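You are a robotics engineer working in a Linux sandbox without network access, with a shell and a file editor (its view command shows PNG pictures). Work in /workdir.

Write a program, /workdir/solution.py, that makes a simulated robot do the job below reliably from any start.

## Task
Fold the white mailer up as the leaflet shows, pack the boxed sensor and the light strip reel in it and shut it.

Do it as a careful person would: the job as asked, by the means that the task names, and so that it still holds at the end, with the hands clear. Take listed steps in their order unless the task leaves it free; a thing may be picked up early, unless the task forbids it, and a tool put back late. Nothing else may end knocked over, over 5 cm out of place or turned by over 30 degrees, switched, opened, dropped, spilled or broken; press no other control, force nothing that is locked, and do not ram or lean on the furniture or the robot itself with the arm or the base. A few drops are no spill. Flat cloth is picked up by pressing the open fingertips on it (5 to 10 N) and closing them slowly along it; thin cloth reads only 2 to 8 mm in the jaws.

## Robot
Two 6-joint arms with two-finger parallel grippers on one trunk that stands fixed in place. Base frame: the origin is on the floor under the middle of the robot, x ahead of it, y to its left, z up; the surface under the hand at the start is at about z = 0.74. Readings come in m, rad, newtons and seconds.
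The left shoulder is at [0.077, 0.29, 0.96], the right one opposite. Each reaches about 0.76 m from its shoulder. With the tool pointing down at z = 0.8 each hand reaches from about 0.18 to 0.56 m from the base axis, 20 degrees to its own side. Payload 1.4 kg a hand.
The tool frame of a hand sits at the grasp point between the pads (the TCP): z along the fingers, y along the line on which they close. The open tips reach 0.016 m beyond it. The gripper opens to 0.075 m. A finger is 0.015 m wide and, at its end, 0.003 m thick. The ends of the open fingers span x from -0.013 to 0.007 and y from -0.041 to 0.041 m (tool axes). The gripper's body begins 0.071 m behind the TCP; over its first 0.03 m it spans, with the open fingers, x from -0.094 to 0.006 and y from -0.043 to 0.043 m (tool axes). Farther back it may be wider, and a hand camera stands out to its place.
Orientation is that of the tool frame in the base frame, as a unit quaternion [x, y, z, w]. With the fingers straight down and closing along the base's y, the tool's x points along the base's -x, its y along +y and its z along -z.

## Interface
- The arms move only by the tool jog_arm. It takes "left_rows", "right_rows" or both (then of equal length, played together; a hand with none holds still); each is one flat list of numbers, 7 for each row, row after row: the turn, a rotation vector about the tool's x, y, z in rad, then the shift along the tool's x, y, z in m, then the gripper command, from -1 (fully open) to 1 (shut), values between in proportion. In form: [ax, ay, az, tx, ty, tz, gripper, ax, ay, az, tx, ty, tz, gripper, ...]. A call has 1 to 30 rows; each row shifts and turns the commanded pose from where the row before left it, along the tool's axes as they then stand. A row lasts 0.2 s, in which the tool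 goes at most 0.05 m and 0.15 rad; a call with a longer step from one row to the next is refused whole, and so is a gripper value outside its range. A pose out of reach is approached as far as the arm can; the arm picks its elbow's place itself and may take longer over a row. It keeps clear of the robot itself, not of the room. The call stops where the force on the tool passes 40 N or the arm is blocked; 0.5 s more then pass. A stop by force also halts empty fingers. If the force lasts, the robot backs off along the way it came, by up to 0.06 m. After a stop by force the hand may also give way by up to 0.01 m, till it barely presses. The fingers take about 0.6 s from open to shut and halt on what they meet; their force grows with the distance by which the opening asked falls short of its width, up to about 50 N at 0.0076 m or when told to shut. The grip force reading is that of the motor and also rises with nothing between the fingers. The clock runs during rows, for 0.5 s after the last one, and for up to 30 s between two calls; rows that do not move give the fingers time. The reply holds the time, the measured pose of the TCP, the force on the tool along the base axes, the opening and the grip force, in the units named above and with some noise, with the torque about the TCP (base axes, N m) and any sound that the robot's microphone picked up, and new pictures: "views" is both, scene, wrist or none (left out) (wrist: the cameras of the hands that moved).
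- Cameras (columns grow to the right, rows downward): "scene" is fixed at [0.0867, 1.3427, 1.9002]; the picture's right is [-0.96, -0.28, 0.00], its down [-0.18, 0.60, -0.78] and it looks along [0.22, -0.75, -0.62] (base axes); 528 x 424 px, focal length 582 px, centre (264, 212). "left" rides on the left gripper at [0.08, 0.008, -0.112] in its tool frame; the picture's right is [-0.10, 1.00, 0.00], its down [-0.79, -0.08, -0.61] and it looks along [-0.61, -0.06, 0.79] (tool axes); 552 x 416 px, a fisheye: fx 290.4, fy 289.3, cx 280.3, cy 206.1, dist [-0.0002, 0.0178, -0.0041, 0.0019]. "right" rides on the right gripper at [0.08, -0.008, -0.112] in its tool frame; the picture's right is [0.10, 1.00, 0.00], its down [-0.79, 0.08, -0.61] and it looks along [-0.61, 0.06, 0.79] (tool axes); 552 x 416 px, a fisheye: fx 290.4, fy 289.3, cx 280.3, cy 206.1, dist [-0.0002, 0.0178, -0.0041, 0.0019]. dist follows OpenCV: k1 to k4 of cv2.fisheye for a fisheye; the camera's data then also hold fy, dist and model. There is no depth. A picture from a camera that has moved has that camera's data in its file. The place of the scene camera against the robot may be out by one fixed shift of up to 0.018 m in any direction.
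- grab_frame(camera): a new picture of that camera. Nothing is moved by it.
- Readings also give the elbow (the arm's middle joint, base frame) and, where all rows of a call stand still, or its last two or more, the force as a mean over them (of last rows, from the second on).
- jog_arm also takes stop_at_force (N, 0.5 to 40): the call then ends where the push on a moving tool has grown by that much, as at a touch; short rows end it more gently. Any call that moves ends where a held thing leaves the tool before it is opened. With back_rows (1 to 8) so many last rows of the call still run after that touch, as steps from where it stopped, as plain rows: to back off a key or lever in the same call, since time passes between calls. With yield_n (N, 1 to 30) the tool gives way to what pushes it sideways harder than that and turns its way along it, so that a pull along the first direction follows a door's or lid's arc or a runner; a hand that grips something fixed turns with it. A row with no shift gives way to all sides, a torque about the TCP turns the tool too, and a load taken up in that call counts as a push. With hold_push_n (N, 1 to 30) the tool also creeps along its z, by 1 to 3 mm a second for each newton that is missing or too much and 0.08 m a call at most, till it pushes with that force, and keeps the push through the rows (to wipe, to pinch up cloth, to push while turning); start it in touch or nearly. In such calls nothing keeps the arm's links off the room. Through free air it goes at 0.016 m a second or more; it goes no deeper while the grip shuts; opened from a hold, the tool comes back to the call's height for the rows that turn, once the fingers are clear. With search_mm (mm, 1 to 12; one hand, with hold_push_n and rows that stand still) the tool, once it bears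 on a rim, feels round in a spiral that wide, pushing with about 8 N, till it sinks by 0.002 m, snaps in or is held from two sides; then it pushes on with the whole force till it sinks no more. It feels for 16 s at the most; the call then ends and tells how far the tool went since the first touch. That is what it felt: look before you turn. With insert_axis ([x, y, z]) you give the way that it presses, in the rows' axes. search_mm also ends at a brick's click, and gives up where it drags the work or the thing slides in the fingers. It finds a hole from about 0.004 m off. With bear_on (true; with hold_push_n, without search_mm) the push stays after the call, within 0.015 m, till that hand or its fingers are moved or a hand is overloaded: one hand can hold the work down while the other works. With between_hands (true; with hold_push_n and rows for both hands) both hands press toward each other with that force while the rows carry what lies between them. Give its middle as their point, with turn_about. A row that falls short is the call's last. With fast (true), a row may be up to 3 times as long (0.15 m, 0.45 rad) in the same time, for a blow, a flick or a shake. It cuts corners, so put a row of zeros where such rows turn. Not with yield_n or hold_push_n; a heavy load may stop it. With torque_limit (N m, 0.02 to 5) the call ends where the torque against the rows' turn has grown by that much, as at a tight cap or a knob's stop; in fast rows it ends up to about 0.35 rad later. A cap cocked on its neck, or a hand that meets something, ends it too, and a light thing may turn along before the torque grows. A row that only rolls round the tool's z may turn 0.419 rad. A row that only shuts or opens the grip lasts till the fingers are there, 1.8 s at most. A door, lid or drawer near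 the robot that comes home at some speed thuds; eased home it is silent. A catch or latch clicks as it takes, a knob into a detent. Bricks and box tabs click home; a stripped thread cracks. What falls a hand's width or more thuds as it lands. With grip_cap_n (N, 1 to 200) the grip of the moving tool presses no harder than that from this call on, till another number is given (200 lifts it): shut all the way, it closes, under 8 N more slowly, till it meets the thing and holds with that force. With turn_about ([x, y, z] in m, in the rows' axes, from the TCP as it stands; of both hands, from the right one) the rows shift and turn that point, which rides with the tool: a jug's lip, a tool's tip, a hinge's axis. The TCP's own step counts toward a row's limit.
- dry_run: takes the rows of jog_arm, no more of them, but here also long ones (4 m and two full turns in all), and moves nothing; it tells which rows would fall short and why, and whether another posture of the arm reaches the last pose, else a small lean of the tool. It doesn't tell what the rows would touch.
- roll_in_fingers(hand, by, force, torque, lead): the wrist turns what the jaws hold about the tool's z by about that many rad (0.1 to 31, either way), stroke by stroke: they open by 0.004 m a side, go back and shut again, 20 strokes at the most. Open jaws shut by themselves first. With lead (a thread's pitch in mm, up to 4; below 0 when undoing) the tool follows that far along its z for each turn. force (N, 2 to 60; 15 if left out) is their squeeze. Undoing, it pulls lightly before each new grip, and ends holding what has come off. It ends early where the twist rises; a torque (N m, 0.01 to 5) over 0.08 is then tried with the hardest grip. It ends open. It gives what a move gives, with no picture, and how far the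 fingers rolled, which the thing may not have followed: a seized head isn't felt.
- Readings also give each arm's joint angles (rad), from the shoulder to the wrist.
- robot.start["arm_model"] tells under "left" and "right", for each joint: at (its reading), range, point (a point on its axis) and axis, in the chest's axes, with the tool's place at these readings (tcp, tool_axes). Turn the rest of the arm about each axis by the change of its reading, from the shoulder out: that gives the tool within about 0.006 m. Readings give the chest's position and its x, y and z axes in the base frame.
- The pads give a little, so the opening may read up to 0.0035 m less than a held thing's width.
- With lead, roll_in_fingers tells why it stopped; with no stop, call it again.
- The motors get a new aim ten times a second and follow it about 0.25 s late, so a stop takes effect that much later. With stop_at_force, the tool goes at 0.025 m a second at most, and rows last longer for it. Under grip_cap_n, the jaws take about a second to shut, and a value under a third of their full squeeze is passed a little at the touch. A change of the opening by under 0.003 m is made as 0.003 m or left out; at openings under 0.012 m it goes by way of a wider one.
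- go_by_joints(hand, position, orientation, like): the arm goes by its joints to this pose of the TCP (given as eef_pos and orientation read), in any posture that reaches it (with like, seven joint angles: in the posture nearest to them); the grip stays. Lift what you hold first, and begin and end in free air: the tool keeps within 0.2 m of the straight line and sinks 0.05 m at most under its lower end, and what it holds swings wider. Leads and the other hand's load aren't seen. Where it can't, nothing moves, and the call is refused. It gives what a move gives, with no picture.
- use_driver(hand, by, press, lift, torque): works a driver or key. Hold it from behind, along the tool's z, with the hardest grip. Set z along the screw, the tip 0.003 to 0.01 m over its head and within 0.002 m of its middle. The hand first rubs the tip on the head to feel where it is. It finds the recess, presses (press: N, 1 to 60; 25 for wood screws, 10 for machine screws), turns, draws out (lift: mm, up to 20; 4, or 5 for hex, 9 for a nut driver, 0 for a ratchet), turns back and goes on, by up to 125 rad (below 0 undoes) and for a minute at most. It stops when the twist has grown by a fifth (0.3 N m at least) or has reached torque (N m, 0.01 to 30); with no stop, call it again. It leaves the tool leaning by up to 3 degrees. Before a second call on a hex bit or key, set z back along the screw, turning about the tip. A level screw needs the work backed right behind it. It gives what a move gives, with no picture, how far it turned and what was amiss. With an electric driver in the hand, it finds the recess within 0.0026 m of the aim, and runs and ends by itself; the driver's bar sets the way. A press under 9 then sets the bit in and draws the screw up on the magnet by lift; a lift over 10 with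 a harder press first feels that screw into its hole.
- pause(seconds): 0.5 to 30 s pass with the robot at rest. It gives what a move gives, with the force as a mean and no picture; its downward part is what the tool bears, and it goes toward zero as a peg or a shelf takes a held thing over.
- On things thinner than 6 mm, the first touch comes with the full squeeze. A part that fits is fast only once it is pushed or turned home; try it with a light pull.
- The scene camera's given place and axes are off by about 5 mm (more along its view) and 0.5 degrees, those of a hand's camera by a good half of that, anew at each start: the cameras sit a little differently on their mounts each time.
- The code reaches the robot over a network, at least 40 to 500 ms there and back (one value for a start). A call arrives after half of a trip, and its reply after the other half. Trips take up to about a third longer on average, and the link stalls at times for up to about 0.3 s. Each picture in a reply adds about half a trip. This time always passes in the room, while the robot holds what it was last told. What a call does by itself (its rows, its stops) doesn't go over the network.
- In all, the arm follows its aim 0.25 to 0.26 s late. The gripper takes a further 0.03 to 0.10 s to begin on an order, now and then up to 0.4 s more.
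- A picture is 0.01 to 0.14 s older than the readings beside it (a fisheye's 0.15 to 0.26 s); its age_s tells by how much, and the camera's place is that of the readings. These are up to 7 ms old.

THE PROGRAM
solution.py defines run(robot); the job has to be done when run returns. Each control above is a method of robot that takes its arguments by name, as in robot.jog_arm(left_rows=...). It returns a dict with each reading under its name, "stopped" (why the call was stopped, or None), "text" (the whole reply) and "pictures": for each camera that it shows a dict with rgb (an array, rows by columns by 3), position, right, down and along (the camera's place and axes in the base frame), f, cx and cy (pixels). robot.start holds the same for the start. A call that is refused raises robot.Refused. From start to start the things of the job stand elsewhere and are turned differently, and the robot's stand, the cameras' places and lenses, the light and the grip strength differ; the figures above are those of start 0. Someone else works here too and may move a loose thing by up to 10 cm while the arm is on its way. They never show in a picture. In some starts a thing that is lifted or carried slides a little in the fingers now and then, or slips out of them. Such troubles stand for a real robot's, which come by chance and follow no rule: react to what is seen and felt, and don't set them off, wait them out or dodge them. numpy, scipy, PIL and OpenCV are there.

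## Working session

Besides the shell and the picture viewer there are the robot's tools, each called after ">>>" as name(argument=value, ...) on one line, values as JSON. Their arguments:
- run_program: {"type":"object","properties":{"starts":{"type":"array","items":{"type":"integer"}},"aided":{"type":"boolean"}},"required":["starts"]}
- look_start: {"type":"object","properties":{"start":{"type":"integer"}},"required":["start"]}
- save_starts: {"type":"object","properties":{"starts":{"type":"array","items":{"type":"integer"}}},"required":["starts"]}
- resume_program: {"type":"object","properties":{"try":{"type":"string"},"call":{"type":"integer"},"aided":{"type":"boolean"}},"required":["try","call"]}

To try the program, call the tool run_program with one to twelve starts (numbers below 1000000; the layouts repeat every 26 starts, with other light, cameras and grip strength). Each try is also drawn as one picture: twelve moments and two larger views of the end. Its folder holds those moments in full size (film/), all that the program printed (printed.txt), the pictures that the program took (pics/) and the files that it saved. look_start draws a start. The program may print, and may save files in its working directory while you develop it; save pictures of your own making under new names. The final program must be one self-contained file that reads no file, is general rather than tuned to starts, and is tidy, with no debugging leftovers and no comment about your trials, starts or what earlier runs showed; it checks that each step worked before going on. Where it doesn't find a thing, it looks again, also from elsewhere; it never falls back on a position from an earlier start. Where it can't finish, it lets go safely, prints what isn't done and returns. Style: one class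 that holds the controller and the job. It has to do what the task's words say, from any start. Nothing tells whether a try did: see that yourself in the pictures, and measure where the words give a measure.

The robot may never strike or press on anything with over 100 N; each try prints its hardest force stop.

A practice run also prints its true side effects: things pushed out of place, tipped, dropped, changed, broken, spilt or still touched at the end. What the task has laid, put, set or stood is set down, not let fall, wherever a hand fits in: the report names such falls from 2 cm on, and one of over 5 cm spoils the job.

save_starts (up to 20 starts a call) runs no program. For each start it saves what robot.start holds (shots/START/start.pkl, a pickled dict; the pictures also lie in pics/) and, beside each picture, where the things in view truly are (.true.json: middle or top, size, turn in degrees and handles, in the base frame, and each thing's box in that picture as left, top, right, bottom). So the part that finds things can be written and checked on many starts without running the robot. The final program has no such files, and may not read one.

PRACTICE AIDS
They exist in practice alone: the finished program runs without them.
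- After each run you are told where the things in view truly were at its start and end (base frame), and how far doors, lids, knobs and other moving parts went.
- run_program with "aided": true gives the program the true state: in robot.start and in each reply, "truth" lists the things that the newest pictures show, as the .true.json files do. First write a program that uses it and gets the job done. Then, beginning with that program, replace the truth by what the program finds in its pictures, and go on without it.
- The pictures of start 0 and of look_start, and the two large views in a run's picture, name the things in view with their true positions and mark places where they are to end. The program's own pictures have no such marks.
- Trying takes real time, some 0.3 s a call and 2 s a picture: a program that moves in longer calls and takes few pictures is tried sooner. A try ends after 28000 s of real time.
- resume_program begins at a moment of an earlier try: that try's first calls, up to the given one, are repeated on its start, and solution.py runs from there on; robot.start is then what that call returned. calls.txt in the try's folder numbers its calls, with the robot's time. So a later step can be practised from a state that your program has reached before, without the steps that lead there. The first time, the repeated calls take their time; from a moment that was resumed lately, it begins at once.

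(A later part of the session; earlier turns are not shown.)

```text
truly, parts that move: white mailer right inner wall turns from 90 (shut) to 0 (open) degrees: 0 at the start, 0 to 111 on the way, 98.3 at the end; white mailer right wall top turns from 90 (shut) to 0 (open) degrees: 0 at the start, -0.1 to 97.9 on the way, 81 at the end; white mailer right outer wall turns from 90 (shut) to 0 (open) degrees: -0 at the start, -0.1 to 90.4 on the way, 89.6 at the end; white mailer right front ear turns from 90 (shut) to 0 (open) degrees: -0 at the start, -77 to 156.7 on the way, 89.5 at the end; white mailer right back ear turns from 90 (shut) to 0 (open) degrees: 0 at the start, -5.4 to 142.6 on the way, 89.5 at the end; white mailer front wall turns from 90 (shut) to 0 (open) degrees: 0 at the start, 0 to 160.8 on the way, 89.3 at the end; white mailer right lid wing turns from 90 (shut) to 0 (open) degrees: 0 at the start, 0 to 172 on the way, 97.1 at the end; white mailer back wall turns from 90 (shut) to 0 (open) degrees: -0 at the start, -0 to 91.1 on the way, 91.1 at the end
DONE | looks failed 0

start 85: the program ran to its end; ended at 1108 s after 774 calls; force stops 0; side effects: none; picture: runs/113_start85/film.png
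truly, at the start (base frame, m): white mailer middle [0.469, 0.042, 0.741], turned -61.0 degrees; boxed sensor middle [0.465, 0.333, 0.749], turned -42.0 degrees; white mailer inside top [0.473, 0.044, 0.743], turned -61.0 degrees; light strip reel middle [0.523, -0.264, 0.748], turned -90.0 degrees; white mailer left inner wall middle [0.375, 0.212, 0.741], turned to 0.0 degrees (shut 90.0, open 0.0); white mailer left wall top middle [0.392, 0.182, 0.741], turned to 0.0 degrees (shut 90.0, open 0.0); white mailer left outer wall middle [0.409, 0.151, 0.741], turned to -0.0 degrees (shut 90.0, open 0.0); white mailer front wall middle [0.393, 0.0, 0.741], turned to 0.0 degrees (shut 90.0, open 0.0); white mailer right front ear middle [0.45, -0.1, 0.741], turned to -0.0 degrees (shut 90.0, open 0.0); white mailer left back ear middle [0.489, 0.185, 0.741], turned to 0.0 degrees (shut 90.0, open 0.0); white mailer left front ear middle [0.338, 0.1, 0.741], turned to -0.0 degrees (shut 90.0, open 0.0); white mailer left lid wing middle [0.571, 0.219, 0.741], turned to 0.0 degrees (shut 90.0, open 0.0); white mailer right outer wall middle [0.53, -0.067, 0.741], turned to -0.0 degrees (shut 90.0, open 0.0); white mailer right wall top middle [0.547, -0.097, 0.741], turned to 0.0 degrees (shut 90.0, open 0.0); white mailer back wall middle [0.546, 0.085, 0.741], turned to -0.0 degrees (shut 90.0, open 0.0); white mailer right inner wall middle [0.564, -0.127, 0.741], turned to 0.0 degrees (shut 90.0, open 0.0)
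truly, at the end (base frame, m): white mailer right wall top middle [0.393, -0.091, 0.805], turned to 81.4 degrees (shut 90.0, open 0.0); white mailer left wall top middle [0.39, 0.09, 0.805], turned to 81.2 degrees (shut 90.0, open 0.0); white mailer right outer wall middle [0.393, -0.094, 0.773], turned to 89.6 degrees (shut 90.0, open 0.0); white mailer left outer wall middle [0.39, 0.093, 0.773], turned to 89.6 degrees (shut 90.0, open 0.0); white mailer right inner wall middle [0.393, -0.087, 0.775], turned to 97.8 degrees (shut 90.0, open 0.0); white mailer left inner wall middle [0.39, 0.086, 0.775], turned to 98.1 degrees (shut 90.0, open 0.0); white mailer right lid wing middle [0.394, -0.08, 0.779], turned to 95.6 degrees (shut 90.0, open 0.0); white mailer left lid wing middle [0.391, 0.079, 0.779], turned to 95.5 degrees (shut 90.0, open 0.0); white mailer lid middle [0.392, -0.001, 0.802], turned to 91.2 degrees (shut 90.0, open 0.0); white mailer front wall middle [0.335, -0.002, 0.773], turned to 89.2 degrees (shut 90.0, open 0.0); white mailer back wall middle [0.448, 0.0, 0.773], turned to 91.2 degrees (shut 90.0, open 0.0)
truly, parts that move: white mailer left inner wall turns from 90 (shut) to 0 (open) degrees: 0 at the start, 0 to 110 on the way, 98.1 at the end; white mailer left wall top turns from 90 (shut) to 0 (open) degrees: 0 at the start, -0.5 to 98 on the way, 81.2 at the end; white mailer left outer wall turns from 90 (shut) to 0 (open) degrees: -0 at the start, -0.1 to 90.4 on the way, 89.6 at the end; white mailer front wall turns from 90 (shut) to 0 (open) degrees: 0 at the start, 0 to 161.1 on the way, 89.2 at the end; white mailer right front ear turns from 90 (shut) to 0 (open) degrees: -0 at the start, -78 to 156 on the way, 89.5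 at the end; white mailer left back ear turns from 90 (shut) to 0 (open) degrees: 0 at the start, -7.4 to 143.9 on the way, 89.5 at the end; white mailer left front ear turns from 90 (shut) to 0 (open) degrees: -0 at the start, -78 to 156.8 on the way, 89.5 at the end; white mailer left lid wing turns from 90 (shut) to 0 (open) degrees: 0 at the start, -7.3 to 172 on the way, 95.5 at the end
DONE | looks failed 1

start 86: the program ran to its end; ended at 1140 s after 770 calls; force stops 0; side effects: none; picture: runs/113_start86/film.png
truly, at the start (base frame, m): white mailer middle [0.467, 0.102, 0.741], turned -159.0 degrees; boxed sensor middle [0.415, 0.385, 0.749], turned 99.0 degrees; white mailer inside top [0.468, 0.099, 0.743], turned -159.0 degrees; light strip reel middle [0.306, -0.226, 0.748], turned -51.0 degrees; white mailer right front ear middle [0.329, 0.142, 0.741], turned to -0.0 degrees (shut 90.0, open 0.0); white mailer front wall middle [0.435, 0.184, 0.741], turned to 0.0 degrees (shut 90.0, open 0.0); white mailer right inner wall middle [0.286, 0.032, 0.741], turned to 0.0 degrees (shut 90.0, open 0.0); white mailer right wall top middle [0.318, 0.045, 0.741], turned to 0.0 degrees (shut 90.0, open 0.0); white mailer right back ear middle [0.391, -0.02, 0.741], turned to 0.0 degrees (shut 90.0, open 0.0); white mailer right outer wall middle [0.35, 0.057, 0.741], turned to -0.0 degrees (shut 90.0, open 0.0); white mailer right lid wing middle [0.432, -0.099, 0.741], turned to 0.0 degrees (shut 90.0, open 0.0); white mailer left front ear middle [0.543, 0.225, 0.741], turned to -0.0 degrees (shut 90.0, open 0.0); white mailer back wall middle [0.499, 0.02, 0.741], turned to -0.0 degrees (shut 90.0, open 0.0); white mailer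 left outer wall middle [0.584, 0.147, 0.741], turned to -0.0 degrees (shut 90.0, open 0.0); white mailer lid middle [0.53, -0.06, 0.741], turned to -0.0 degrees (shut 90.0, open 0.0); white mailer left wall top middle [0.616, 0.16, 0.741], turned to 0.0 degrees (shut 90.0, open 0.0)
truly, at the end (base frame, m): white mailer right wall top middle [0.405, -0.091, 0.805], turned to 83.6 degrees (shut 90.0, open 0.0); white mailer left wall top middle [0.402, 0.089, 0.805], turned to 82.6 degrees (shut 90.0, open 0.0); white mailer right outer wall middle [0.405, -0.094, 0.773], turned to 89.6 degrees (shut 90.0, open 0.0); white mailer right inner wall middle [0.405, -0.087, 0.774], turned to 95.7 degrees (shut 90.0, open 0.0); white mailer left outer wall middle [0.402, 0.093, 0.773], turned to 89.6 degrees (shut 90.0, open 0.0); white mailer right lid wing middle [0.406, -0.081, 0.779], turned to 95.0 degrees (shut 90.0, open 0.0); white mailer left inner wall middle [0.402, 0.086, 0.774], turned to 96.7 degrees (shut 90.0, open 0.0); white mailer left lid wing middle [0.403, 0.079, 0.779], turned to 95.7 degrees (shut 90.0, open 0.0); white mailer lid middle [0.404, -0.001, 0.802], turned to 91.3 degrees (shut 90.0, open 0.0); white mailer front wall middle [0.347, -0.002, 0.773], turned to 89.2 degrees (shut 90.0, open 0.0); white mailer back wall middle [0.459, 0.0, 0.773], turned to 91.1 degrees (shut 90.0, open 0.0)
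truly, parts that move: white mailer right front ear turns from 90 (shut) to 0 (open) degrees: -0 at the start, -77.1 to 156.3 on the way, 89.5 at the end; white mailer front wall turns from 90 (shut) to 0 (open) degrees: 0 at the start, 0 to 160.8 on the way, 89.2 at the end; white mailer right inner wall turns from 90 (shut) to 0 (open) degrees: 0 at the start, 0 to 110.9 on the way, 95.7 at the end; white mailer right wall top turns from 90 (shut) to 0 (open) degrees: 0 at the start, -1.2 to 98.2 on the way, 83.6 at the end; white mailer right back ear turns from 90 (shut) to 0 (open) degrees: 0 at the start, -6.7 to 142.3 on the way, 89.5 at the end; white mailer right outer wall turns from 90 (shut) to 0 (open) degrees: -0 at the start, -0.1 to 90.4 on the way, 89.6 at the end; white mailer right lid wing turns from 90 (shut) to 0 (open) degrees: 0 at the start, 0 to 172 on the way, 95 at the end; white mailer left front ear turns from 90 (shut) to 0 (open) degrees: -0 at the start, -77.1 to 156.4 on the way, 89.5 at the end
DONE | looks failed 0

start 88: the program ran to its end; ended at 1222 s after 762 calls; force stops 0; side effects: none; picture: runs/113_start88/film.png
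truly, at the start (base frame, m): white mailer middle [0.336, -0.157, 0.741], turned -66.0 degrees; boxed sensor middle [0.484, 0.18, 0.749], turned 110.0 degrees; white mailer inside top [0.339, -0.155, 0.743], turned -66.0 degrees; light strip reel middle [0.245, -0.411, 0.748], turned -173.0 degrees; white mailer right front ear middle [0.303, -0.297, 0.741], turned to -0.0 degrees (shut 90.0, open 0.0); white mailer front wall middle [0.256, -0.193, 0.741], turned to 0.0 degrees (shut 90.0, open 0.0); white mailer right outer wall middle [0.386, -0.271, 0.741], turned to -0.0 degrees (shut 90.0, open 0.0); white mailer right wall top middle [0.4, -0.303, 0.741], turned to 0.0 degrees (shut 90.0, open 0.0); white mailer right inner wall middle [0.414, -0.335, 0.741], turned to 0.0 degrees (shut 90.0, open 0.0); white mailer right back ear middle [0.461, -0.227, 0.741], turned to 0.0 degrees (shut 90.0, open 0.0); white mailer left front ear middle [0.21, -0.087, 0.741], turned to -0.0 degrees (shut 90.0, open 0.0); white mailer back wall middle [0.416, -0.121, 0.741], turned to -0.0 degrees (shut 90.0, open 0.0); white mailer left outer wall middle [0.285, -0.043, 0.741], turned to -0.0 degrees (shut 90.0, open 0.0); white mailer left wall top middle [0.271, -0.011, 0.741], turned to 0.0 degrees (shut 90.0, open 0.0); white mailer left back ear middle [0.368, -0.017, 0.741], turned to 0.0 degrees (shut 90.0, open 0.0); white mailer right lid wing middle [0.538, -0.183, 0.741], turned to 0.0 degrees (shut 90.0, open 0.0)
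truly, at the end (base frame, m): white mailer left wall top middle [0.395, 0.086, 0.805], turned to 79.4 degrees (shut 90.0, open 0.0); white mailer right wall top middle [0.395, -0.094, 0.805], turned to 80.0 degrees (shut 90.0, open 0.0); white mailer left outer wall middle [0.395, 0.09, 0.773], turned to 89.7 degrees (shut 90.0, open 0.0); white mailer right outer wall middle [0.395, -0.097, 0.773], turned to 89.6 degrees (shut 90.0, open 0.0); white mailer left inner wall middle [0.395, 0.082, 0.775], turned to 99.8 degrees (shut 90.0, open 0.0); white mailer left lid wing middle [0.396, 0.075, 0.779], turned to 96.7 degrees (shut 90.0, open 0.0); white mailer right inner wall middle [0.395, -0.09, 0.775], turned to 99.3 degrees (shut 90.0, open 0.0); white mailer lid middle [0.395, -0.004, 0.802], turned to 91.2 degrees (shut 90.0, open 0.0); white mailer front wall middle [0.338, -0.004, 0.773], turned to 89.2 degrees (shut 90.0, open 0.0); white mailer back wall middle [0.451, -0.004, 0.773], turned to 91.2 degrees (shut 90.0, open 0.0)
truly, parts that move: white mailer right front ear turns from 90 (shut) to 0 (open) degrees: -0 at the start, -78.5 to 156 on the way, 89.5 at the end; white mailer front wall turns from 90 (shut) to 0 (open) degrees: 0 at the start, 0 to 161.2 on the way, 89.2 at the end; white mailer right outer wall turns from 90 (shut) to 0 (open) degrees: -0 at the start, -0.1 to 90.4 on the way, 89.6 at the end; white mailer right wall top turns from 90 (shut) to 0 (open) degrees: 0 at the start, -0.9 to 97.9 on the way, 80 at the end; white mailer right inner wall turns from 90 (shut) to 0 (open) degrees: 0 at the start, 0 to 111.4 on the way, 99.3 at the end; white mailer right back ear turns from 90 (shut) to 0 (open) degrees: 0 at the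 start, -6.7 to 139.5 on the way, 89.5 at the end; white mailer left front ear turns from 90 (shut) to 0 (open) degrees: -0 at the start, -78.5 to 157.3 on the way, 89.5 at the end; white mailer back wall turns from 90 (shut) to 0 (open) degrees: -0 at the start, -0 to 91.2 on the way, 91.2 at the end
DONE | looks failed 0

start 90: the program ran to its end; ended at 936 s after 606 calls; force stops 0; side effects: none; picture: runs/113_start90/film.png
truly, at the start (base frame, m): white mailer middle [0.428, -0.003, 0.741], turned -127.0 degrees; boxed sensor middle [0.432, 0.296, 0.749], turned -180.0 degrees; white mailer inside top [0.432, -0.006, 0.743], turned -127.0 degrees; light strip reel middle [0.419, -0.33, 0.748], turned -84.0 degrees; white mailer front wall middle [0.358, 0.049, 0.741], turned to 0.0 degrees (shut 90.0, open 0.0); white mailer left front ear middle [0.428, 0.141, 0.741], turned to -0.0 degrees (shut 90.0, open 0.0); white mailer right wall top middle [0.333, -0.131, 0.741], turned to 0.0 degrees (shut 90.0, open 0.0); white mailer right inner wall middle [0.312, -0.159, 0.741], turned to 0.0 degrees (shut 90.0, open 0.0); white mailer right outer wall middle [0.353, -0.103, 0.741], turned to -0.0 degrees (shut 90.0, open 0.0); white mailer right front ear middle [0.29, -0.044, 0.741], turned to -0.0 degrees (shut 90.0, open 0.0); white mailer right back ear middle [0.429, -0.147, 0.741], turned to 0.0 degrees (shut 90.0, open 0.0); white mailer left outer wall middle [0.503, 0.097, 0.741], turned to -0.0 degrees (shut 90.0, open 0.0); white mailer left wall top middle [0.524, 0.125, 0.741], turned to 0.0 degrees (shut 90.0, open 0.0); white mailer left inner wall middle [0.545, 0.152, 0.741], turned to 0.0 degrees (shut 90.0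, open 0.0); white mailer back wall middle [0.499, -0.056, 0.741], turned to -0.0 degrees (shut 90.0, open 0.0); white mailer right lid wing middle [0.505, -0.192, 0.741], turned to 0.0 degrees (shut 90.0, open 0.0)
truly, at the end (base frame, m): white mailer middle [0.417, -0.02, 0.741], turned -69.0 degrees; boxed sensor middle [0.432, 0.379, 0.749], turned 179.0 degrees; white mailer inside top [0.421, -0.019, 0.743], turned -69.0 degrees; light strip reel middle [0.421, -0.362, 0.748], turned -129.0 degrees; white mailer right front ear middle [0.392, -0.152, 0.768], turned to -3.9 degrees (shut 90.0, open 0.0); white mailer back wall middle [0.5, 0.011, 0.742], turned to 0.0 degrees (shut 90.0, open 0.0); white mailer front wall middle [0.352, -0.044, 0.77], turned to 66.1 degrees (shut 90.0, open 0.0); white mailer left outer wall middle [0.373, 0.097, 0.742], turned to 0.0 degrees (shut 90.0, open 0.0); white mailer left back ear middle [0.458, 0.118, 0.742], turned to 0.1 degrees (shut 90.0, open 0.0); white mailer left front ear middle [0.312, 0.063, 0.769], turned to -0.9 degrees (shut 90.0, open 0.0); white mailer left wall top middle [0.361, 0.13, 0.742], turned to -0.1 degrees (shut 90.0, open 0.0); white mailer right outer wall middle [0.461, -0.137, 0.742], turned to 0.0 degrees (shut 90.0, open 0.0); white mailer lid middle [0.58, 0.041, 0.742], turned to -0.0 degrees (shut 90.0, open 0.0); white mailer right wall top middle [0.473, -0.17, 0.742], turned to -0.1 degrees (shut 90.0, open 0.0); white mailer left inner wall middle [0.349, 0.162, 0.742], turned to 0.1 degrees (shut 90.0, open 0.0); white mailer right back ear middle [0.539, -0.097, 0.742], turned to 0.0 degrees (shut 90.0, open 0.0)
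truly, parts that move: white mailer front wall turns from 90 (shut) to 0 (open) degrees: 0 at the start, 0 to 135.3 on the way, 66.1 at the end; white mailer left front ear turns from 90 (shut) to 0 (open) degrees: -0 at the start, -1.3 to -0 on the way, -0.9 at the end; white mailer right wall top turns from 90 (shut) to 0 (open) degrees: 0 at the start, -0.1 to 0.2 on the way, -0.1 at the end; white mailer right inner wall turns from 90 (shut) to 0 (open) degrees: 0 at the start, 0 to 0.1 on the way, 0 at the end; white mailer right outer wall turns from 90 (shut) to 0 (open) degrees: -0 at the start, -0 to 0.6 on the way, 0 at the end; white mailer right front ear turns from 90 (shut) to 0 (open) degrees: -0 at the start, -31.7 to 50.2 on the way, -3.9 at the end; white mailer right back ear turns from 90 (shut) to 0 (open) degrees: 0 at the start, 0 to 0 on the way, 0 at the end; white mailer left outer wall turns from 90 (shut) to 0 (open) degrees: -0 at the start, -0 to 1 on the way, 0 at the end
UNFINISHED the front panel does not keep its fold | looks failed 2

start 93: the program ran to its end; ended at 1125 s after 766 calls; force stops 0; side effects: none; picture: runs/113_start93/film.png
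truly, at the start (base frame, m): white mailer middle [0.47, 0.102, 0.741], turned -71.0 degrees; boxed sensor middle [0.68, 0.415, 0.749], turned 106.0 degrees; white mailer inside top [0.474, 0.104, 0.743], turned -71.0 degrees; light strip reel middle [0.435, -0.23, 0.748], turned -29.0 degrees; white mailer right front ear middle [0.425, -0.034, 0.741], turned to -0.0 degrees (shut 90.0, open 0.0); white mailer front wall middle [0.387, 0.074, 0.741], turned to 0.0 degrees (shut 90.0, open 0.0); white mailer right outer wall middle [0.51, -0.016, 0.741], turned to -0.0 degrees (shut 90.0, open 0.0); white mailer left front ear middle [0.351, 0.184, 0.741], turned to -0.0 degrees (shut 90.0, open 0.0); white mailer right wall top middle [0.521, -0.049, 0.741], turned to 0.0 degrees (shut 90.0, open 0.0); white mailer right inner wall middle [0.532, -0.082, 0.741], turned to 0.0 degrees (shut 90.0, open 0.0); white mailer left inner wall middle [0.408, 0.286, 0.741], turned to 0.0 degrees (shut 90.0, open 0.0); white mailer left outer wall middle [0.43, 0.221, 0.741], turned to -0.0 degrees (shut 90.0, open 0.0); white mailer right back ear middle [0.589, 0.021, 0.741], turned to 0.0 degrees (shut 90.0, open 0.0); white mailer left wall top middle [0.419, 0.254, 0.741], turned to 0.0 degrees (shut 90.0, open 0.0); white mailer back wall middle [0.554, 0.131, 0.741], turned to -0.0 degrees (shut 90.0, open 0.0); white mailer left back ear middle [0.515, 0.239, 0.741], turned to 0.0 degrees (shut 90.0, open 0.0)
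truly, at the end (base frame, m): white mailer left wall top middle [0.409, 0.09, 0.805], turned to 80.0 degrees (shut 90.0, open 0.0); white mailer right wall top middle [0.409, -0.091, 0.805], turned to 85.4 degrees (shut 90.0, open 0.0); white mailer right outer wall middle [0.409, -0.094, 0.773], turned to 89.6 degrees (shut 90.0, open 0.0); white mailer left outer wall middle [0.409, 0.093, 0.773], turned to 89.6 degrees (shut 90.0, open 0.0); white mailer right inner wall middle [0.409, -0.087, 0.774], turned to 93.9 degrees (shut 90.0, open 0.0); white mailer left inner wall middle [0.409, 0.086, 0.775], turned to 99.3 degrees (shut 90.0, open 0.0); white mailer right lid wing middle [0.41, -0.08, 0.779], turned to 95.6 degrees (shut 90.0, open 0.0); white mailer left lid wing middle [0.41, 0.079, 0.779], turned to 95.6 degrees (shut 90.0, open 0.0); white mailer lid middle [0.409, 0.0, 0.802], turned to 91.2 degrees (shut 90.0, open 0.0); white mailer front wall middle [0.352, 0.0, 0.773], turned to 89.2 degrees (shut 90.0, open 0.0); white mailer tuck flap middle [0.355, 0.0, 0.772], turned to 88.4 degrees (shut 90.0, open 0.0); white mailer back wall middle [0.465, 0.0, 0.773], turned to 91.2 degrees (shut 90.0, open 0.0)
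truly, parts that move: white mailer right front ear turns from 90 (shut) to 0 (open) degrees: -0 at the start, -77.5 to 155.8 on the way, 89.5 at the end; white mailer front wall turns from 90 (shut) to 0 (open) degrees: 0 at the start, 0 to 160.9 on the way, 89.2 at the end; white mailer right outer wall turns from 90 (shut) to 0 (open) degrees: -0 at the start, -0.1 to 90.4 on the way, 89.6 at the end; white mailer left front ear turns from 90 (shut) to 0 (open) degrees: -0 at the start, -77.5 to 156.9 on the way, 89.5 at the end; white mailer right wall top turns from 90 (shut) to 0 (open) degrees: 0 at the start, -0.9 to 98.1 on the way, 85.4 at the end; white mailer right inner wall turns from 90 (shut) to 0 (open) degrees: 0 at the start, 0 to 108.2 on the way, 93.9 at the end; white mailer left inner wall turns from 90 (shut) to 0 (open) degrees: 0 at the start, 0 to 108.8 on the way, 99.3 at the end; white mailer left outer wall turns from 90 (shut) to 0 (open) degrees: -0 at the start, -0.4 to 90.4 on the way, 89.6 at the end
DONE | looks failed 0

start 95: the program ran to its end; ended at 125 s after 88 calls; force stops 0; side effects: none; picture: runs/113_start95/film.png
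truly, at the start (base frame, m): white mailer middle [0.432, 0.024, 0.741], turned -117.0 degrees; boxed sensor middle [0.303, 0.343, 0.749], turned -128.0 degrees; white mailer inside top [0.435, 0.022, 0.743], turned -117.0 degrees; light strip reel middle [0.49, -0.305, 0.748], turned 92.0 degrees; white mailer front wall middle [0.354, 0.064, 0.741], turned to 0.0 degrees (shut 90.0, open 0.0); white mailer left front ear middle [0.407, 0.166, 0.741], turned to -0.0 degrees (shut 90.0, open 0.0); white mailer right front ear middle [0.302, -0.039, 0.741], turned to -0.0 degrees (shut 90.0, open 0.0); white mailer left outer wall middle [0.489, 0.135, 0.741], turned to -0.0 degrees (shut 90.0, open 0.0); white mailer left wall top middle [0.505, 0.166, 0.741], turned to 0.0 degrees (shut 90.0, open 0.0); white mailer left inner wall middle [0.52, 0.197, 0.741], turned to 0.0 degrees (shut 90.0, open 0.0); white mailer right outer wall middle [0.375, -0.088, 0.741], turned to -0.0 degrees (shut 90.0, open 0.0); white mailer back wall middle [0.51, -0.016, 0.741], turned to -0.0 degrees (shut 90.0, open 0.0); white mailer right wall top middle [0.359, -0.119, 0.741], turned to 0.0 degrees (shut 90.0, open 0.0); white mailer left back ear middle [0.561, 0.087, 0.741], turned to 0.0 degrees (shut 90.0, open 0.0); white mailer right inner wall middle [0.343, -0.149, 0.741], turned to 0.0 degrees (shut 90.0, open 0.0); white mailer right back ear middle [0.457, -0.118, 0.741], turned to 0.0 degrees (shut 90.0, open 0.0)
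truly, at the end (base frame, m): white mailer middle [0.432, 0.024, 0.741], turned -117.0 degrees; boxed sensor middle [0.357, 0.378, 0.749], turned -180.0 degrees; white mailer inside top [0.435, 0.022, 0.743], turned -117.0 degrees; light strip reel middle [0.49, -0.305, 0.748], turned 92.0 degrees; white mailer right inner wall middle [0.343, -0.149, 0.741], turned to 0.0 degrees (shut 90.0, open 0.0); white mailer right wall top middle [0.359, -0.119, 0.741], turned to 0.0 degrees (shut 90.0, open 0.0); white mailer left front ear middle [0.407, 0.166, 0.741], turned to -0.0 degrees (shut 90.0, open 0.0); white mailer right outer wall middle [0.375, -0.088, 0.741], turned to -0.0 degrees (shut 90.0, open 0.0); white mailer right back ear middle [0.457, -0.118, 0.741], turned to 0.0 degrees (shut 90.0, open 0.0); white mailer left inner wall middle [0.52, 0.197, 0.741], turned to 0.0 degrees (shut 90.0, open 0.0); white mailer left wall top middle [0.505, 0.166, 0.741], turned to 0.0 degrees (shut 90.0, open 0.0); white mailer right front ear middle [0.302, -0.039, 0.741], turned to -0.0 degrees (shut 90.0, open 0.0); white mailer left outer wall middle [0.489, 0.135, 0.741], turned to -0.0 degrees (shut 90.0, open 0.0); white mailer right lid wing middle [0.539, -0.15, 0.741], turned to 0.0 degrees (shut 90.0, open 0.0); white mailer front wall middle [0.354, 0.064, 0.741], turned to 0.0 degrees (shut 90.0, open 0.0); white mailer left back ear middle [0.561, 0.087, 0.741], turned to 0.0 degrees (shut 90.0, open 0.0)
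truly, parts that move: white mailer front wall turns from 90 (shut) to 0 (open) degrees: 0 at the start, 0 to 0 on the way, 0 at the end; white mailer left front ear turns from 90 (shut) to 0 (open) degrees: -0 at the start, -0 to -0 on the way, -0 at the end; white mailer right front ear turns from 90 (shut) to 0 (open) degrees: -0 at the start, -0 to -0 on the way, -0 at the end; white mailer left outer wall turns from 90 (shut) to 0 (open) degrees: -0 at the start, -0 to -0 on the way, -0 at the end; white mailer left wall top turns from 90 (shut) to 0 (open) degrees: 0 at the start, 0 to 0 on the way, 0 at the end; white mailer left inner wall turns from 90 (shut) to 0 (open) degrees: 0 at the start, 0 to 0 on the way, 0 at the end; white mailer right outer wall turns from 90 (shut) to 0 (open) degrees: -0 at the start, -0 to -0 on the way, -0 at the end; white mailer back wall turns from 90 (shut) to 0 (open) degrees: -0 at the start, -0 to -0 on the way, -0 at the end
UNFINISHED the sensor could not be set aside | looks failed 0

start 97: the program ran to its end; ended at 1169 s after 764 calls; force stops 0; side effects: none; picture: runs/113_start97/film.png
truly, at the start (base frame, m): white mailer middle [0.441, -0.13, 0.741], turned -79.0 degrees; boxed sensor middle [0.486, 0.329, 0.749], turned -126.0 degrees; white mailer inside top [0.445, -0.129, 0.743], turned -79.0 degrees; light strip reel middle [0.357, -0.43, 0.748], turned 13.0 degrees; white mailer right front ear middle [0.378, -0.26, 0.741], turned to -0.0 degrees (shut 90.0, open 0.0); white mailer front wall middle [0.355, -0.147, 0.741], turned to 0.0 degrees (shut 90.0, open 0.0); white mailer right outer wall middle [0.465, -0.253, 0.741], turned to -0.0 degrees (shut 90.0,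 open 0.0); white mailer right wall top middle [0.471, -0.287, 0.741], turned to 0.0 degrees (shut 90.0, open 0.0); white mailer right inner wall middle [0.478, -0.321, 0.741], turned to 0.0 degrees (shut 90.0, open 0.0); white mailer left front ear middle [0.334, -0.034, 0.741], turned to -0.0 degrees (shut 90.0, open 0.0); white mailer right back ear middle [0.548, -0.226, 0.741], turned to 0.0 degrees (shut 90.0, open 0.0); white mailer back wall middle [0.527, -0.113, 0.741], turned to -0.0 degrees (shut 90.0, open 0.0); white mailer left outer wall middle [0.417, -0.008, 0.741], turned to -0.0 degrees (shut 90.0, open 0.0); white mailer left wall top middle [0.41, 0.027, 0.741], turned to 0.0 degrees (shut 90.0, open 0.0); white mailer left back ear middle [0.504, -0.001, 0.741], turned to 0.0 degrees (shut 90.0, open 0.0); white mailer left inner wall middle [0.404, 0.06, 0.741], turned to 0.0 degrees (shut 90.0, open 0.0)
truly, at the end (base frame, m): white mailer left wall top middle [0.415, 0.092, 0.805], turned to 79.7 degrees (shut 90.0, open 0.0); white mailer right wall top middle [0.418, -0.089, 0.805], turned to 79.8 degrees (shut 90.0, open 0.0); white mailer left outer wall middle [0.415, 0.095, 0.773], turned to 89.6 degrees (shut 90.0, open 0.0); white mailer right outer wall middle [0.418, -0.092, 0.773], turned to 89.6 degrees (shut 90.0, open 0.0); white mailer left inner wall middle [0.415, 0.088, 0.775], turned to 99.5 degrees (shut 90.0, open 0.0); white mailer left lid wing middle [0.416, 0.082, 0.779], turned to 94.8 degrees (shut 90.0, open 0.0); white mailer right inner wall middle [0.418, -0.085, 0.775], turned to 99.5 degrees (shut 90.0, open 0.0); white mailer lid middle [0.417, 0.001, 0.802], turned to 91.3 degrees (shut 90.0, open 0.0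); white mailer front wall middle [0.36, 0.001, 0.773], turned to 89.3 degrees (shut 90.0, open 0.0); white mailer back wall middle [0.472, 0.002, 0.773], turned to 91.1 degrees (shut 90.0, open 0.0)
truly, parts that move: white mailer right front ear turns from 90 (shut) to 0 (open) degrees: -0 at the start, -76.4 to 156.7 on the way, 89.5 at the end; white mailer front wall turns from 90 (shut) to 0 (open) degrees: 0 at the start, 0 to 160.6 on the way, 89.3 at the end; white mailer right outer wall turns from 90 (shut) to 0 (open) degrees: -0 at the start, -0.1 to 90.4 on the way, 89.6 at the end; white mailer right wall top turns from 90 (shut) to 0 (open) degrees: 0 at the start, -2.6 to 97.8 on the way, 79.8 at the end; white mailer right inner wall turns from 90 (shut) to 0 (open) degrees: 0 at the start, 0 to 112.1 on the way, 99.5 at the end; white mailer left front ear turns from 90 (shut) to 0 (open) degrees: -0 at the start, -76.4 to 156.3 on the way, 89.5 at the end; white mailer right back ear turns from 90 (shut) to 0 (open) degrees: 0 at the start, -5.5 to 135.7 on the way, 89.5 at the end; white mailer back wall turns from 90 (shut) to 0 (open) degrees: -0 at the start, -0 to 91.2 on the way, 91.1 at the end
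DONE | looks failed 0

start 100: the program ran to its end; ended at 1255 s after 775 calls; force stops 0; side effects: none; picture: runs/113_start100/film.png
truly, at the start (base frame, m): white mailer middle [0.475, 0.057, 0.741], turned -142.0 degrees; boxed sensor middle [0.542, 0.495, 0.749], turned 132.0 degrees; white mailer inside top [0.477, 0.054, 0.743], turned -142.0 degrees; light strip reel middle [0.432, -0.324, 0.748], turned -136.0 degrees; white mailer front wall middle [0.421, 0.126, 0.741], turned to 0.0 degrees (shut 90.0, open 0.0); white mailer right inner wall middle [0.322, -0.062, 0.741], turned to -0.0 degrees (shut 90.0, open 0.0); white mailer right wall top middle [0.349, -0.041, 0.741], turned to -0.0 degrees (shut 90.0, open 0.0); white mailer right front ear middle [0.331, 0.055, 0.741], turned to -0.0 degrees (shut 90.0, open 0.0); white mailer right outer wall middle [0.376, -0.02, 0.741], turned to -0.0 degrees (shut 90.0, open 0.0); white mailer left front ear middle [0.512, 0.196, 0.741], turned to -0.0 degrees (shut 90.0, open 0.0); white mailer right back ear middle [0.438, -0.082, 0.741], turned to 0.0 degrees (shut 90.0, open 0.0); white mailer left outer wall middle [0.573, 0.134, 0.741], turned to -0.0 degrees (shut 90.0, open 0.0); white mailer right lid wing middle [0.499, -0.145, 0.741], turned to 0.0 degrees (shut 90.0, open 0.0); white mailer left wall top middle [0.601, 0.156, 0.741], turned to 0.0 degrees (shut 90.0, open 0.0); white mailer back wall middle [0.529, -0.012, 0.741], turned to -0.0 degrees (shut 90.0, open 0.0); white mailer left inner wall middle [0.628, 0.177, 0.741], turned to 0.0 degrees (shut 90.0, open 0.0)
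truly, at the end (base frame, m): white mailer right wall top middle [0.42, -0.093, 0.805], turned to 83.6 degrees (shut 90.0, open 0.0); white mailer left wall top middle [0.429, 0.087, 0.805], turned to 80.2 degrees (shut 90.0, open 0.0); white mailer right outer wall middle [0.42, -0.097, 0.773], turned to 89.6 degrees (shut 90.0, open 0.0); white mailer right inner wall middle [0.42, -0.089, 0.774], turned to 95.7 degrees (shut 90.0, open 0.0); white mailer left outer wall middle [0.429, 0.09, 0.773], turned to 89.6 degrees (shut 90.0, open 0.0); white mailer left inner wall middle [0.429, 0.083, 0.775], turned to 99.0 degrees (shut 90.0, open 0.0); white mailer left lid wing middle [0.43, 0.076, 0.779], turned to 97.4 degrees (shut 90.0, open 0.0); white mailer lid middle [0.425, -0.003, 0.802], turned to 91.3 degrees (shut 90.0, open 0.0); white mailer front wall middle [0.368, 0.0, 0.773], turned to 89.3 degrees (shut 90.0, open 0.0)
truly, parts that move: white mailer front wall turns from 90 (shut) to 0 (open) degrees: 0 at the start, 0 to 160.9 on the way, 89.3 at the end; white mailer right inner wall turns from 90 (shut) to 0 (open) degrees: -0 at the start, -0 to 110.3 on the way, 95.7 at the end; white mailer right wall top turns from 90 (shut) to 0 (open) degrees: -0 at the start, -0.1 to 97.9 on the way, 83.6 at the end; white mailer right front ear turns from 90 (shut) to 0 (open) degrees: -0 at the start, -77.5 to 156 on the way, 89.5 at the end; white mailer right outer wall turns from 90 (shut) to 0 (open) degrees: -0 at the start, -0.1 to 90.4 on the way, 89.6 at the end; white mailer left front ear turns from 90 (shut) to 0 (open) degrees: -0 at the start, -77.5 to 155.4 on the way, 89.5 at the end; white mailer right back ear turns from 90 (shut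) to 0 (open) degrees: 0 at the start, -6 to 143 on the way, 89.5 at the end; white mailer left outer wall turns from 90 (shut) to 0 (open) degrees: -0 at the start, -0.1 to 90.4 on the way, 89.6 at the end
DONE | looks failed 0

start 101: the program ran to its end; ended at 112 s after 88 calls; force stops 0; side effects: none; picture: runs/113_start101/film.png
truly, at the start (base frame, m): white mailer middle [0.397, 0.14, 0.741], turned -101.0 degrees; boxed sensor middle [0.361, 0.411, 0.749], turned -6.0 degrees; white mailer inside top [0.401, 0.14, 0.743], turned -101.0 degrees; light strip reel middle [0.4, -0.319, 0.748], turned -169.0 degrees; white mailer left front ear middle [0.334, 0.269, 0.741], turned to -0.0 degrees (shut 90.0, open 0.0); white mailer front wall middle [0.311, 0.157, 0.741], turned to 0.0 degrees (shut 90.0, open 0.0); white mailer left outer wall middle [0.421, 0.263, 0.741], turned to -0.0 degrees (shut 90.0, open 0.0); white mailer left wall top middle [0.427, 0.297, 0.741], turned to 0.0 degrees (shut 90.0, open 0.0); white mailer left inner wall middle [0.434, 0.331, 0.741], turned to 0.0 degrees (shut 90.0, open 0.0); white mailer left back ear middle [0.504, 0.237, 0.741], turned to 0.0 degrees (shut 90.0, open 0.0); white mailer right front ear middle [0.291, 0.044, 0.741], turned to -0.0 degrees (shut 90.0, open 0.0); white mailer back wall middle [0.484, 0.124, 0.741], turned to -0.0 degrees (shut 90.0, open 0.0); white mailer right outer wall middle [0.374, 0.018, 0.741], turned to -0.0 degrees (shut 90.0, open 0.0); white mailer right wall top middle [0.368, -0.017, 0.741], turned to 0.0 degrees (shut 90.0, open 0.0); white mailer left lid wing middle [0.589, 0.211, 0.741], turned to 0.0 degrees (shut 90.0, open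 0.0); white mailer right inner wall middle [0.361, -0.05, 0.741], turned to 0.0 degrees (shut 90.0, open 0.0)
truly, at the end (base frame, m): white mailer middle [0.397, 0.14, 0.741], turned -101.0 degrees; boxed sensor middle [0.376, 0.453, 0.749], turned -2.0 degrees; white mailer inside top [0.401, 0.14, 0.743], turned -101.0 degrees; light strip reel middle [0.4, -0.319, 0.748], turned -169.0 degrees; white mailer left inner wall middle [0.434, 0.331, 0.741], turned to 0.0 degrees (shut 90.0, open 0.0); white mailer left wall top middle [0.427, 0.297, 0.741], turned to 0.0 degrees (shut 90.0, open 0.0); white mailer left front ear middle [0.334, 0.269, 0.741], turned to -0.0 degrees (shut 90.0, open 0.0); white mailer left outer wall middle [0.421, 0.263, 0.741], turned to -0.0 degrees (shut 90.0, open 0.0); white mailer left back ear middle [0.504, 0.237, 0.741], turned to 0.0 degrees (shut 90.0, open 0.0); white mailer right inner wall middle [0.361, -0.05, 0.741], turned to 0.0 degrees (shut 90.0, open 0.0); white mailer front wall middle [0.311, 0.157, 0.741], turned to 0.0 degrees (shut 90.0, open 0.0); white mailer right wall top middle [0.368, -0.017, 0.741], turned to 0.0 degrees (shut 90.0, open 0.0); white mailer left lid wing middle [0.589, 0.211, 0.741], turned to 0.0 degrees (shut 90.0, open 0.0); white mailer back wall middle [0.484, 0.124, 0.741], turned to -0.0 degrees (shut 90.0, open 0.0); white mailer right outer wall middle [0.374, 0.018, 0.741], turned to -0.0 degrees (shut 90.0, open 0.0); white mailer right front ear middle [0.291, 0.044, 0.741], turned to -0.0 degrees (shut 90.0, open 0.0)
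truly, parts that move: white mailer left front ear turns from 90 (shut) to 0 (open) degrees: -0 at the start, -0 to -0 on the way, -0 at the end; white mailer front wall turns from 90 (shut) to 0 (open) degrees: 0 at the start, 0 to 0 on the way, 0 at the end; white mailer left outer wall turns from 90 (shut) to 0 (open) degrees: -0 at the start, -0 to -0 on the way, -0 at the end; white mailer left wall top turns from 90 (shut) to 0 (open) degrees: 0 at the start, 0 to 0 on the way, 0 at the end; white mailer left inner wall turns from 90 (shut) to 0 (open) degrees: 0 at the start, 0 to 0 on the way, 0 at the end; white mailer left back ear turns from 90 (shut) to 0 (open) degrees: 0 at the start, 0 to 0 on the way, 0 at the end; white mailer right front ear turns from 90 (shut) to 0 (open) degrees: -0 at the start, -0 to -0 on the way, -0 at the end; white mailer back wall turns from 90 (shut) to 0 (open) degrees: -0 at the start, -0 to -0 on the way, -0 at the end
UNFINISHED the sensor could not be set aside | looks failed 0
```

```bash
cd /workdir; cat > dev/lg.sh <<'E'
#!/bin/bash
# lg.sh RUN FROM TO
sed -n "/${2:-.}/,/${3:-ZZZZ}/p" /workdir/runs/$1/log.txt | sed 's/ [LR][ti]=[0-9]*(90)!//g' | cut -c1-${4:-150}
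E
chmod +x dev/lg.sh; dev/lg.sh 113_start95 | head -30; echo; dev/lg.sh 113_start101 | head -24; echo; grep -h heights runs/113_*/log.txt
```

```text
   table 228.0 688.0 [312.  346.    0.9] [ 490. -302.    0.]
== CK make_room('sensor') 13 22.6
   spotted [312.  346.    0.9] [308.  344.    0.9]
   taken 49.6 [ 0.2  0.8 13.7]
  #9 peek  | 434 26 -27.2 d [-1  1] 0.2
   down [-226.8  282.9    5.9] [-0.2  1.3  5.2] 49.6
  #10 peek  | 434 26 -27.2 d [-1  1] 0.2
   spotted [366. 380.   0.] [364. 380.   0.]
   taken 49.6 [-0.8 -1.1 15.8]
  #13 peek  | 434 26 -27.2 d [-1  1] 0.2
   down [-228.7  281.4    5.9] [ 0.9 -0.4  5.2] 49.6
  #14 peek  | 434 26 -27.2 d [-1  1] 0.2
   spotted [362. 378.   0.] [360. 378.   0.]
   taken 49.6 [-1.1 -1.3 13.3]
  #17 peek  | 434 26 -27.2 d [-1  1] 0.2
   down [-228.7  281.4    5. ] [-0.4  1.   4.7] 49.6
  #18 peek  | 434 26 -27.2 d [-1  1] 0.2
   spotted [358. 378.   0.] [358. 378.   0.]
   taken 49.9 [ 0.9 -0.3 13.2]
  #21 peek  | 434 26 -27.2 d [-1  1] 0.2
   down [-229.7  279.1    5.1] [-0.7  0.2  6.2] 49.9
  #22 peek  | 434 26 -27.2 d [-1  1] 0.2
  #26 peek  | 434 26 -27.2 d [-1  1] 0.2
UNFINISHED the sensor could not be set aside

   table 232.0 732.0 [350.  418.   -0.1] [ 402. -308.    0.]
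== CK make_room('sensor') 13 20.3
   spotted [350.  418.   -0.1] [348.  416.   -0.1]
   taken 50.3 [ 2.3  1.1 14.3]
  #9 peek  | 391 145 -9.4 d [ 7 -1] -1.6
   down [-85.2 303.4   3.2] [-0.8  1.2  3. ] 50.3
  #10 peek  | 391 145 -9.4 d [ 7 -1] -1.6
   spotted [358. 462.   0.] [352. 460.   0.]
   taken 50.0 [-0.1  0.3 13. ]
  #13 peek  | 391 145 -9.4 d [ 7 -1] -1.6
   down [-81.9 305.7   5.9] [0.3 1.8 5.4] 50.0
  #14 peek  | 391 145 -9.4 d [ 7 -1] -1.6
   spotted [358. 462.   0.] [354. 462.   0.]
   taken 49.6 [ 0.4  0.4 12.7]
  #17 peek  | 391 145 -9.4 d [ 7 -1] -1.6
   down [-83.3 304.    5.5] [-0.4  0.3  5.4] 49.6
  #18 peek  | 391 145 -9.4 d [ 7 -1] -1.6
   spotted [362. 458.   0.] [360. 458.   0.]
   taken 49.6 [-0.1  0.  13.7]
  #21 peek  | 391 145 -9.4 d [ 7 -1] -1.6
   down [-84.1 302.4   5.3] [-0.5 -1.1  6. ] 49.6
  #22 peek  | 391 145 -9.4 d [ 7 -1] -1.6
  #26 peek  | 391 145 -9.4 d [ 7 -1] -1.6
UNFINISHED the sensor could not be set aside

   heights 64.41 60.98
   heights 65.61 62.38
   heights 65.0 61.88
   heights 64.48 60.89
   heights 63.88 60.74
   heights 64.17 60.77
   heights 64.2 61.31
```

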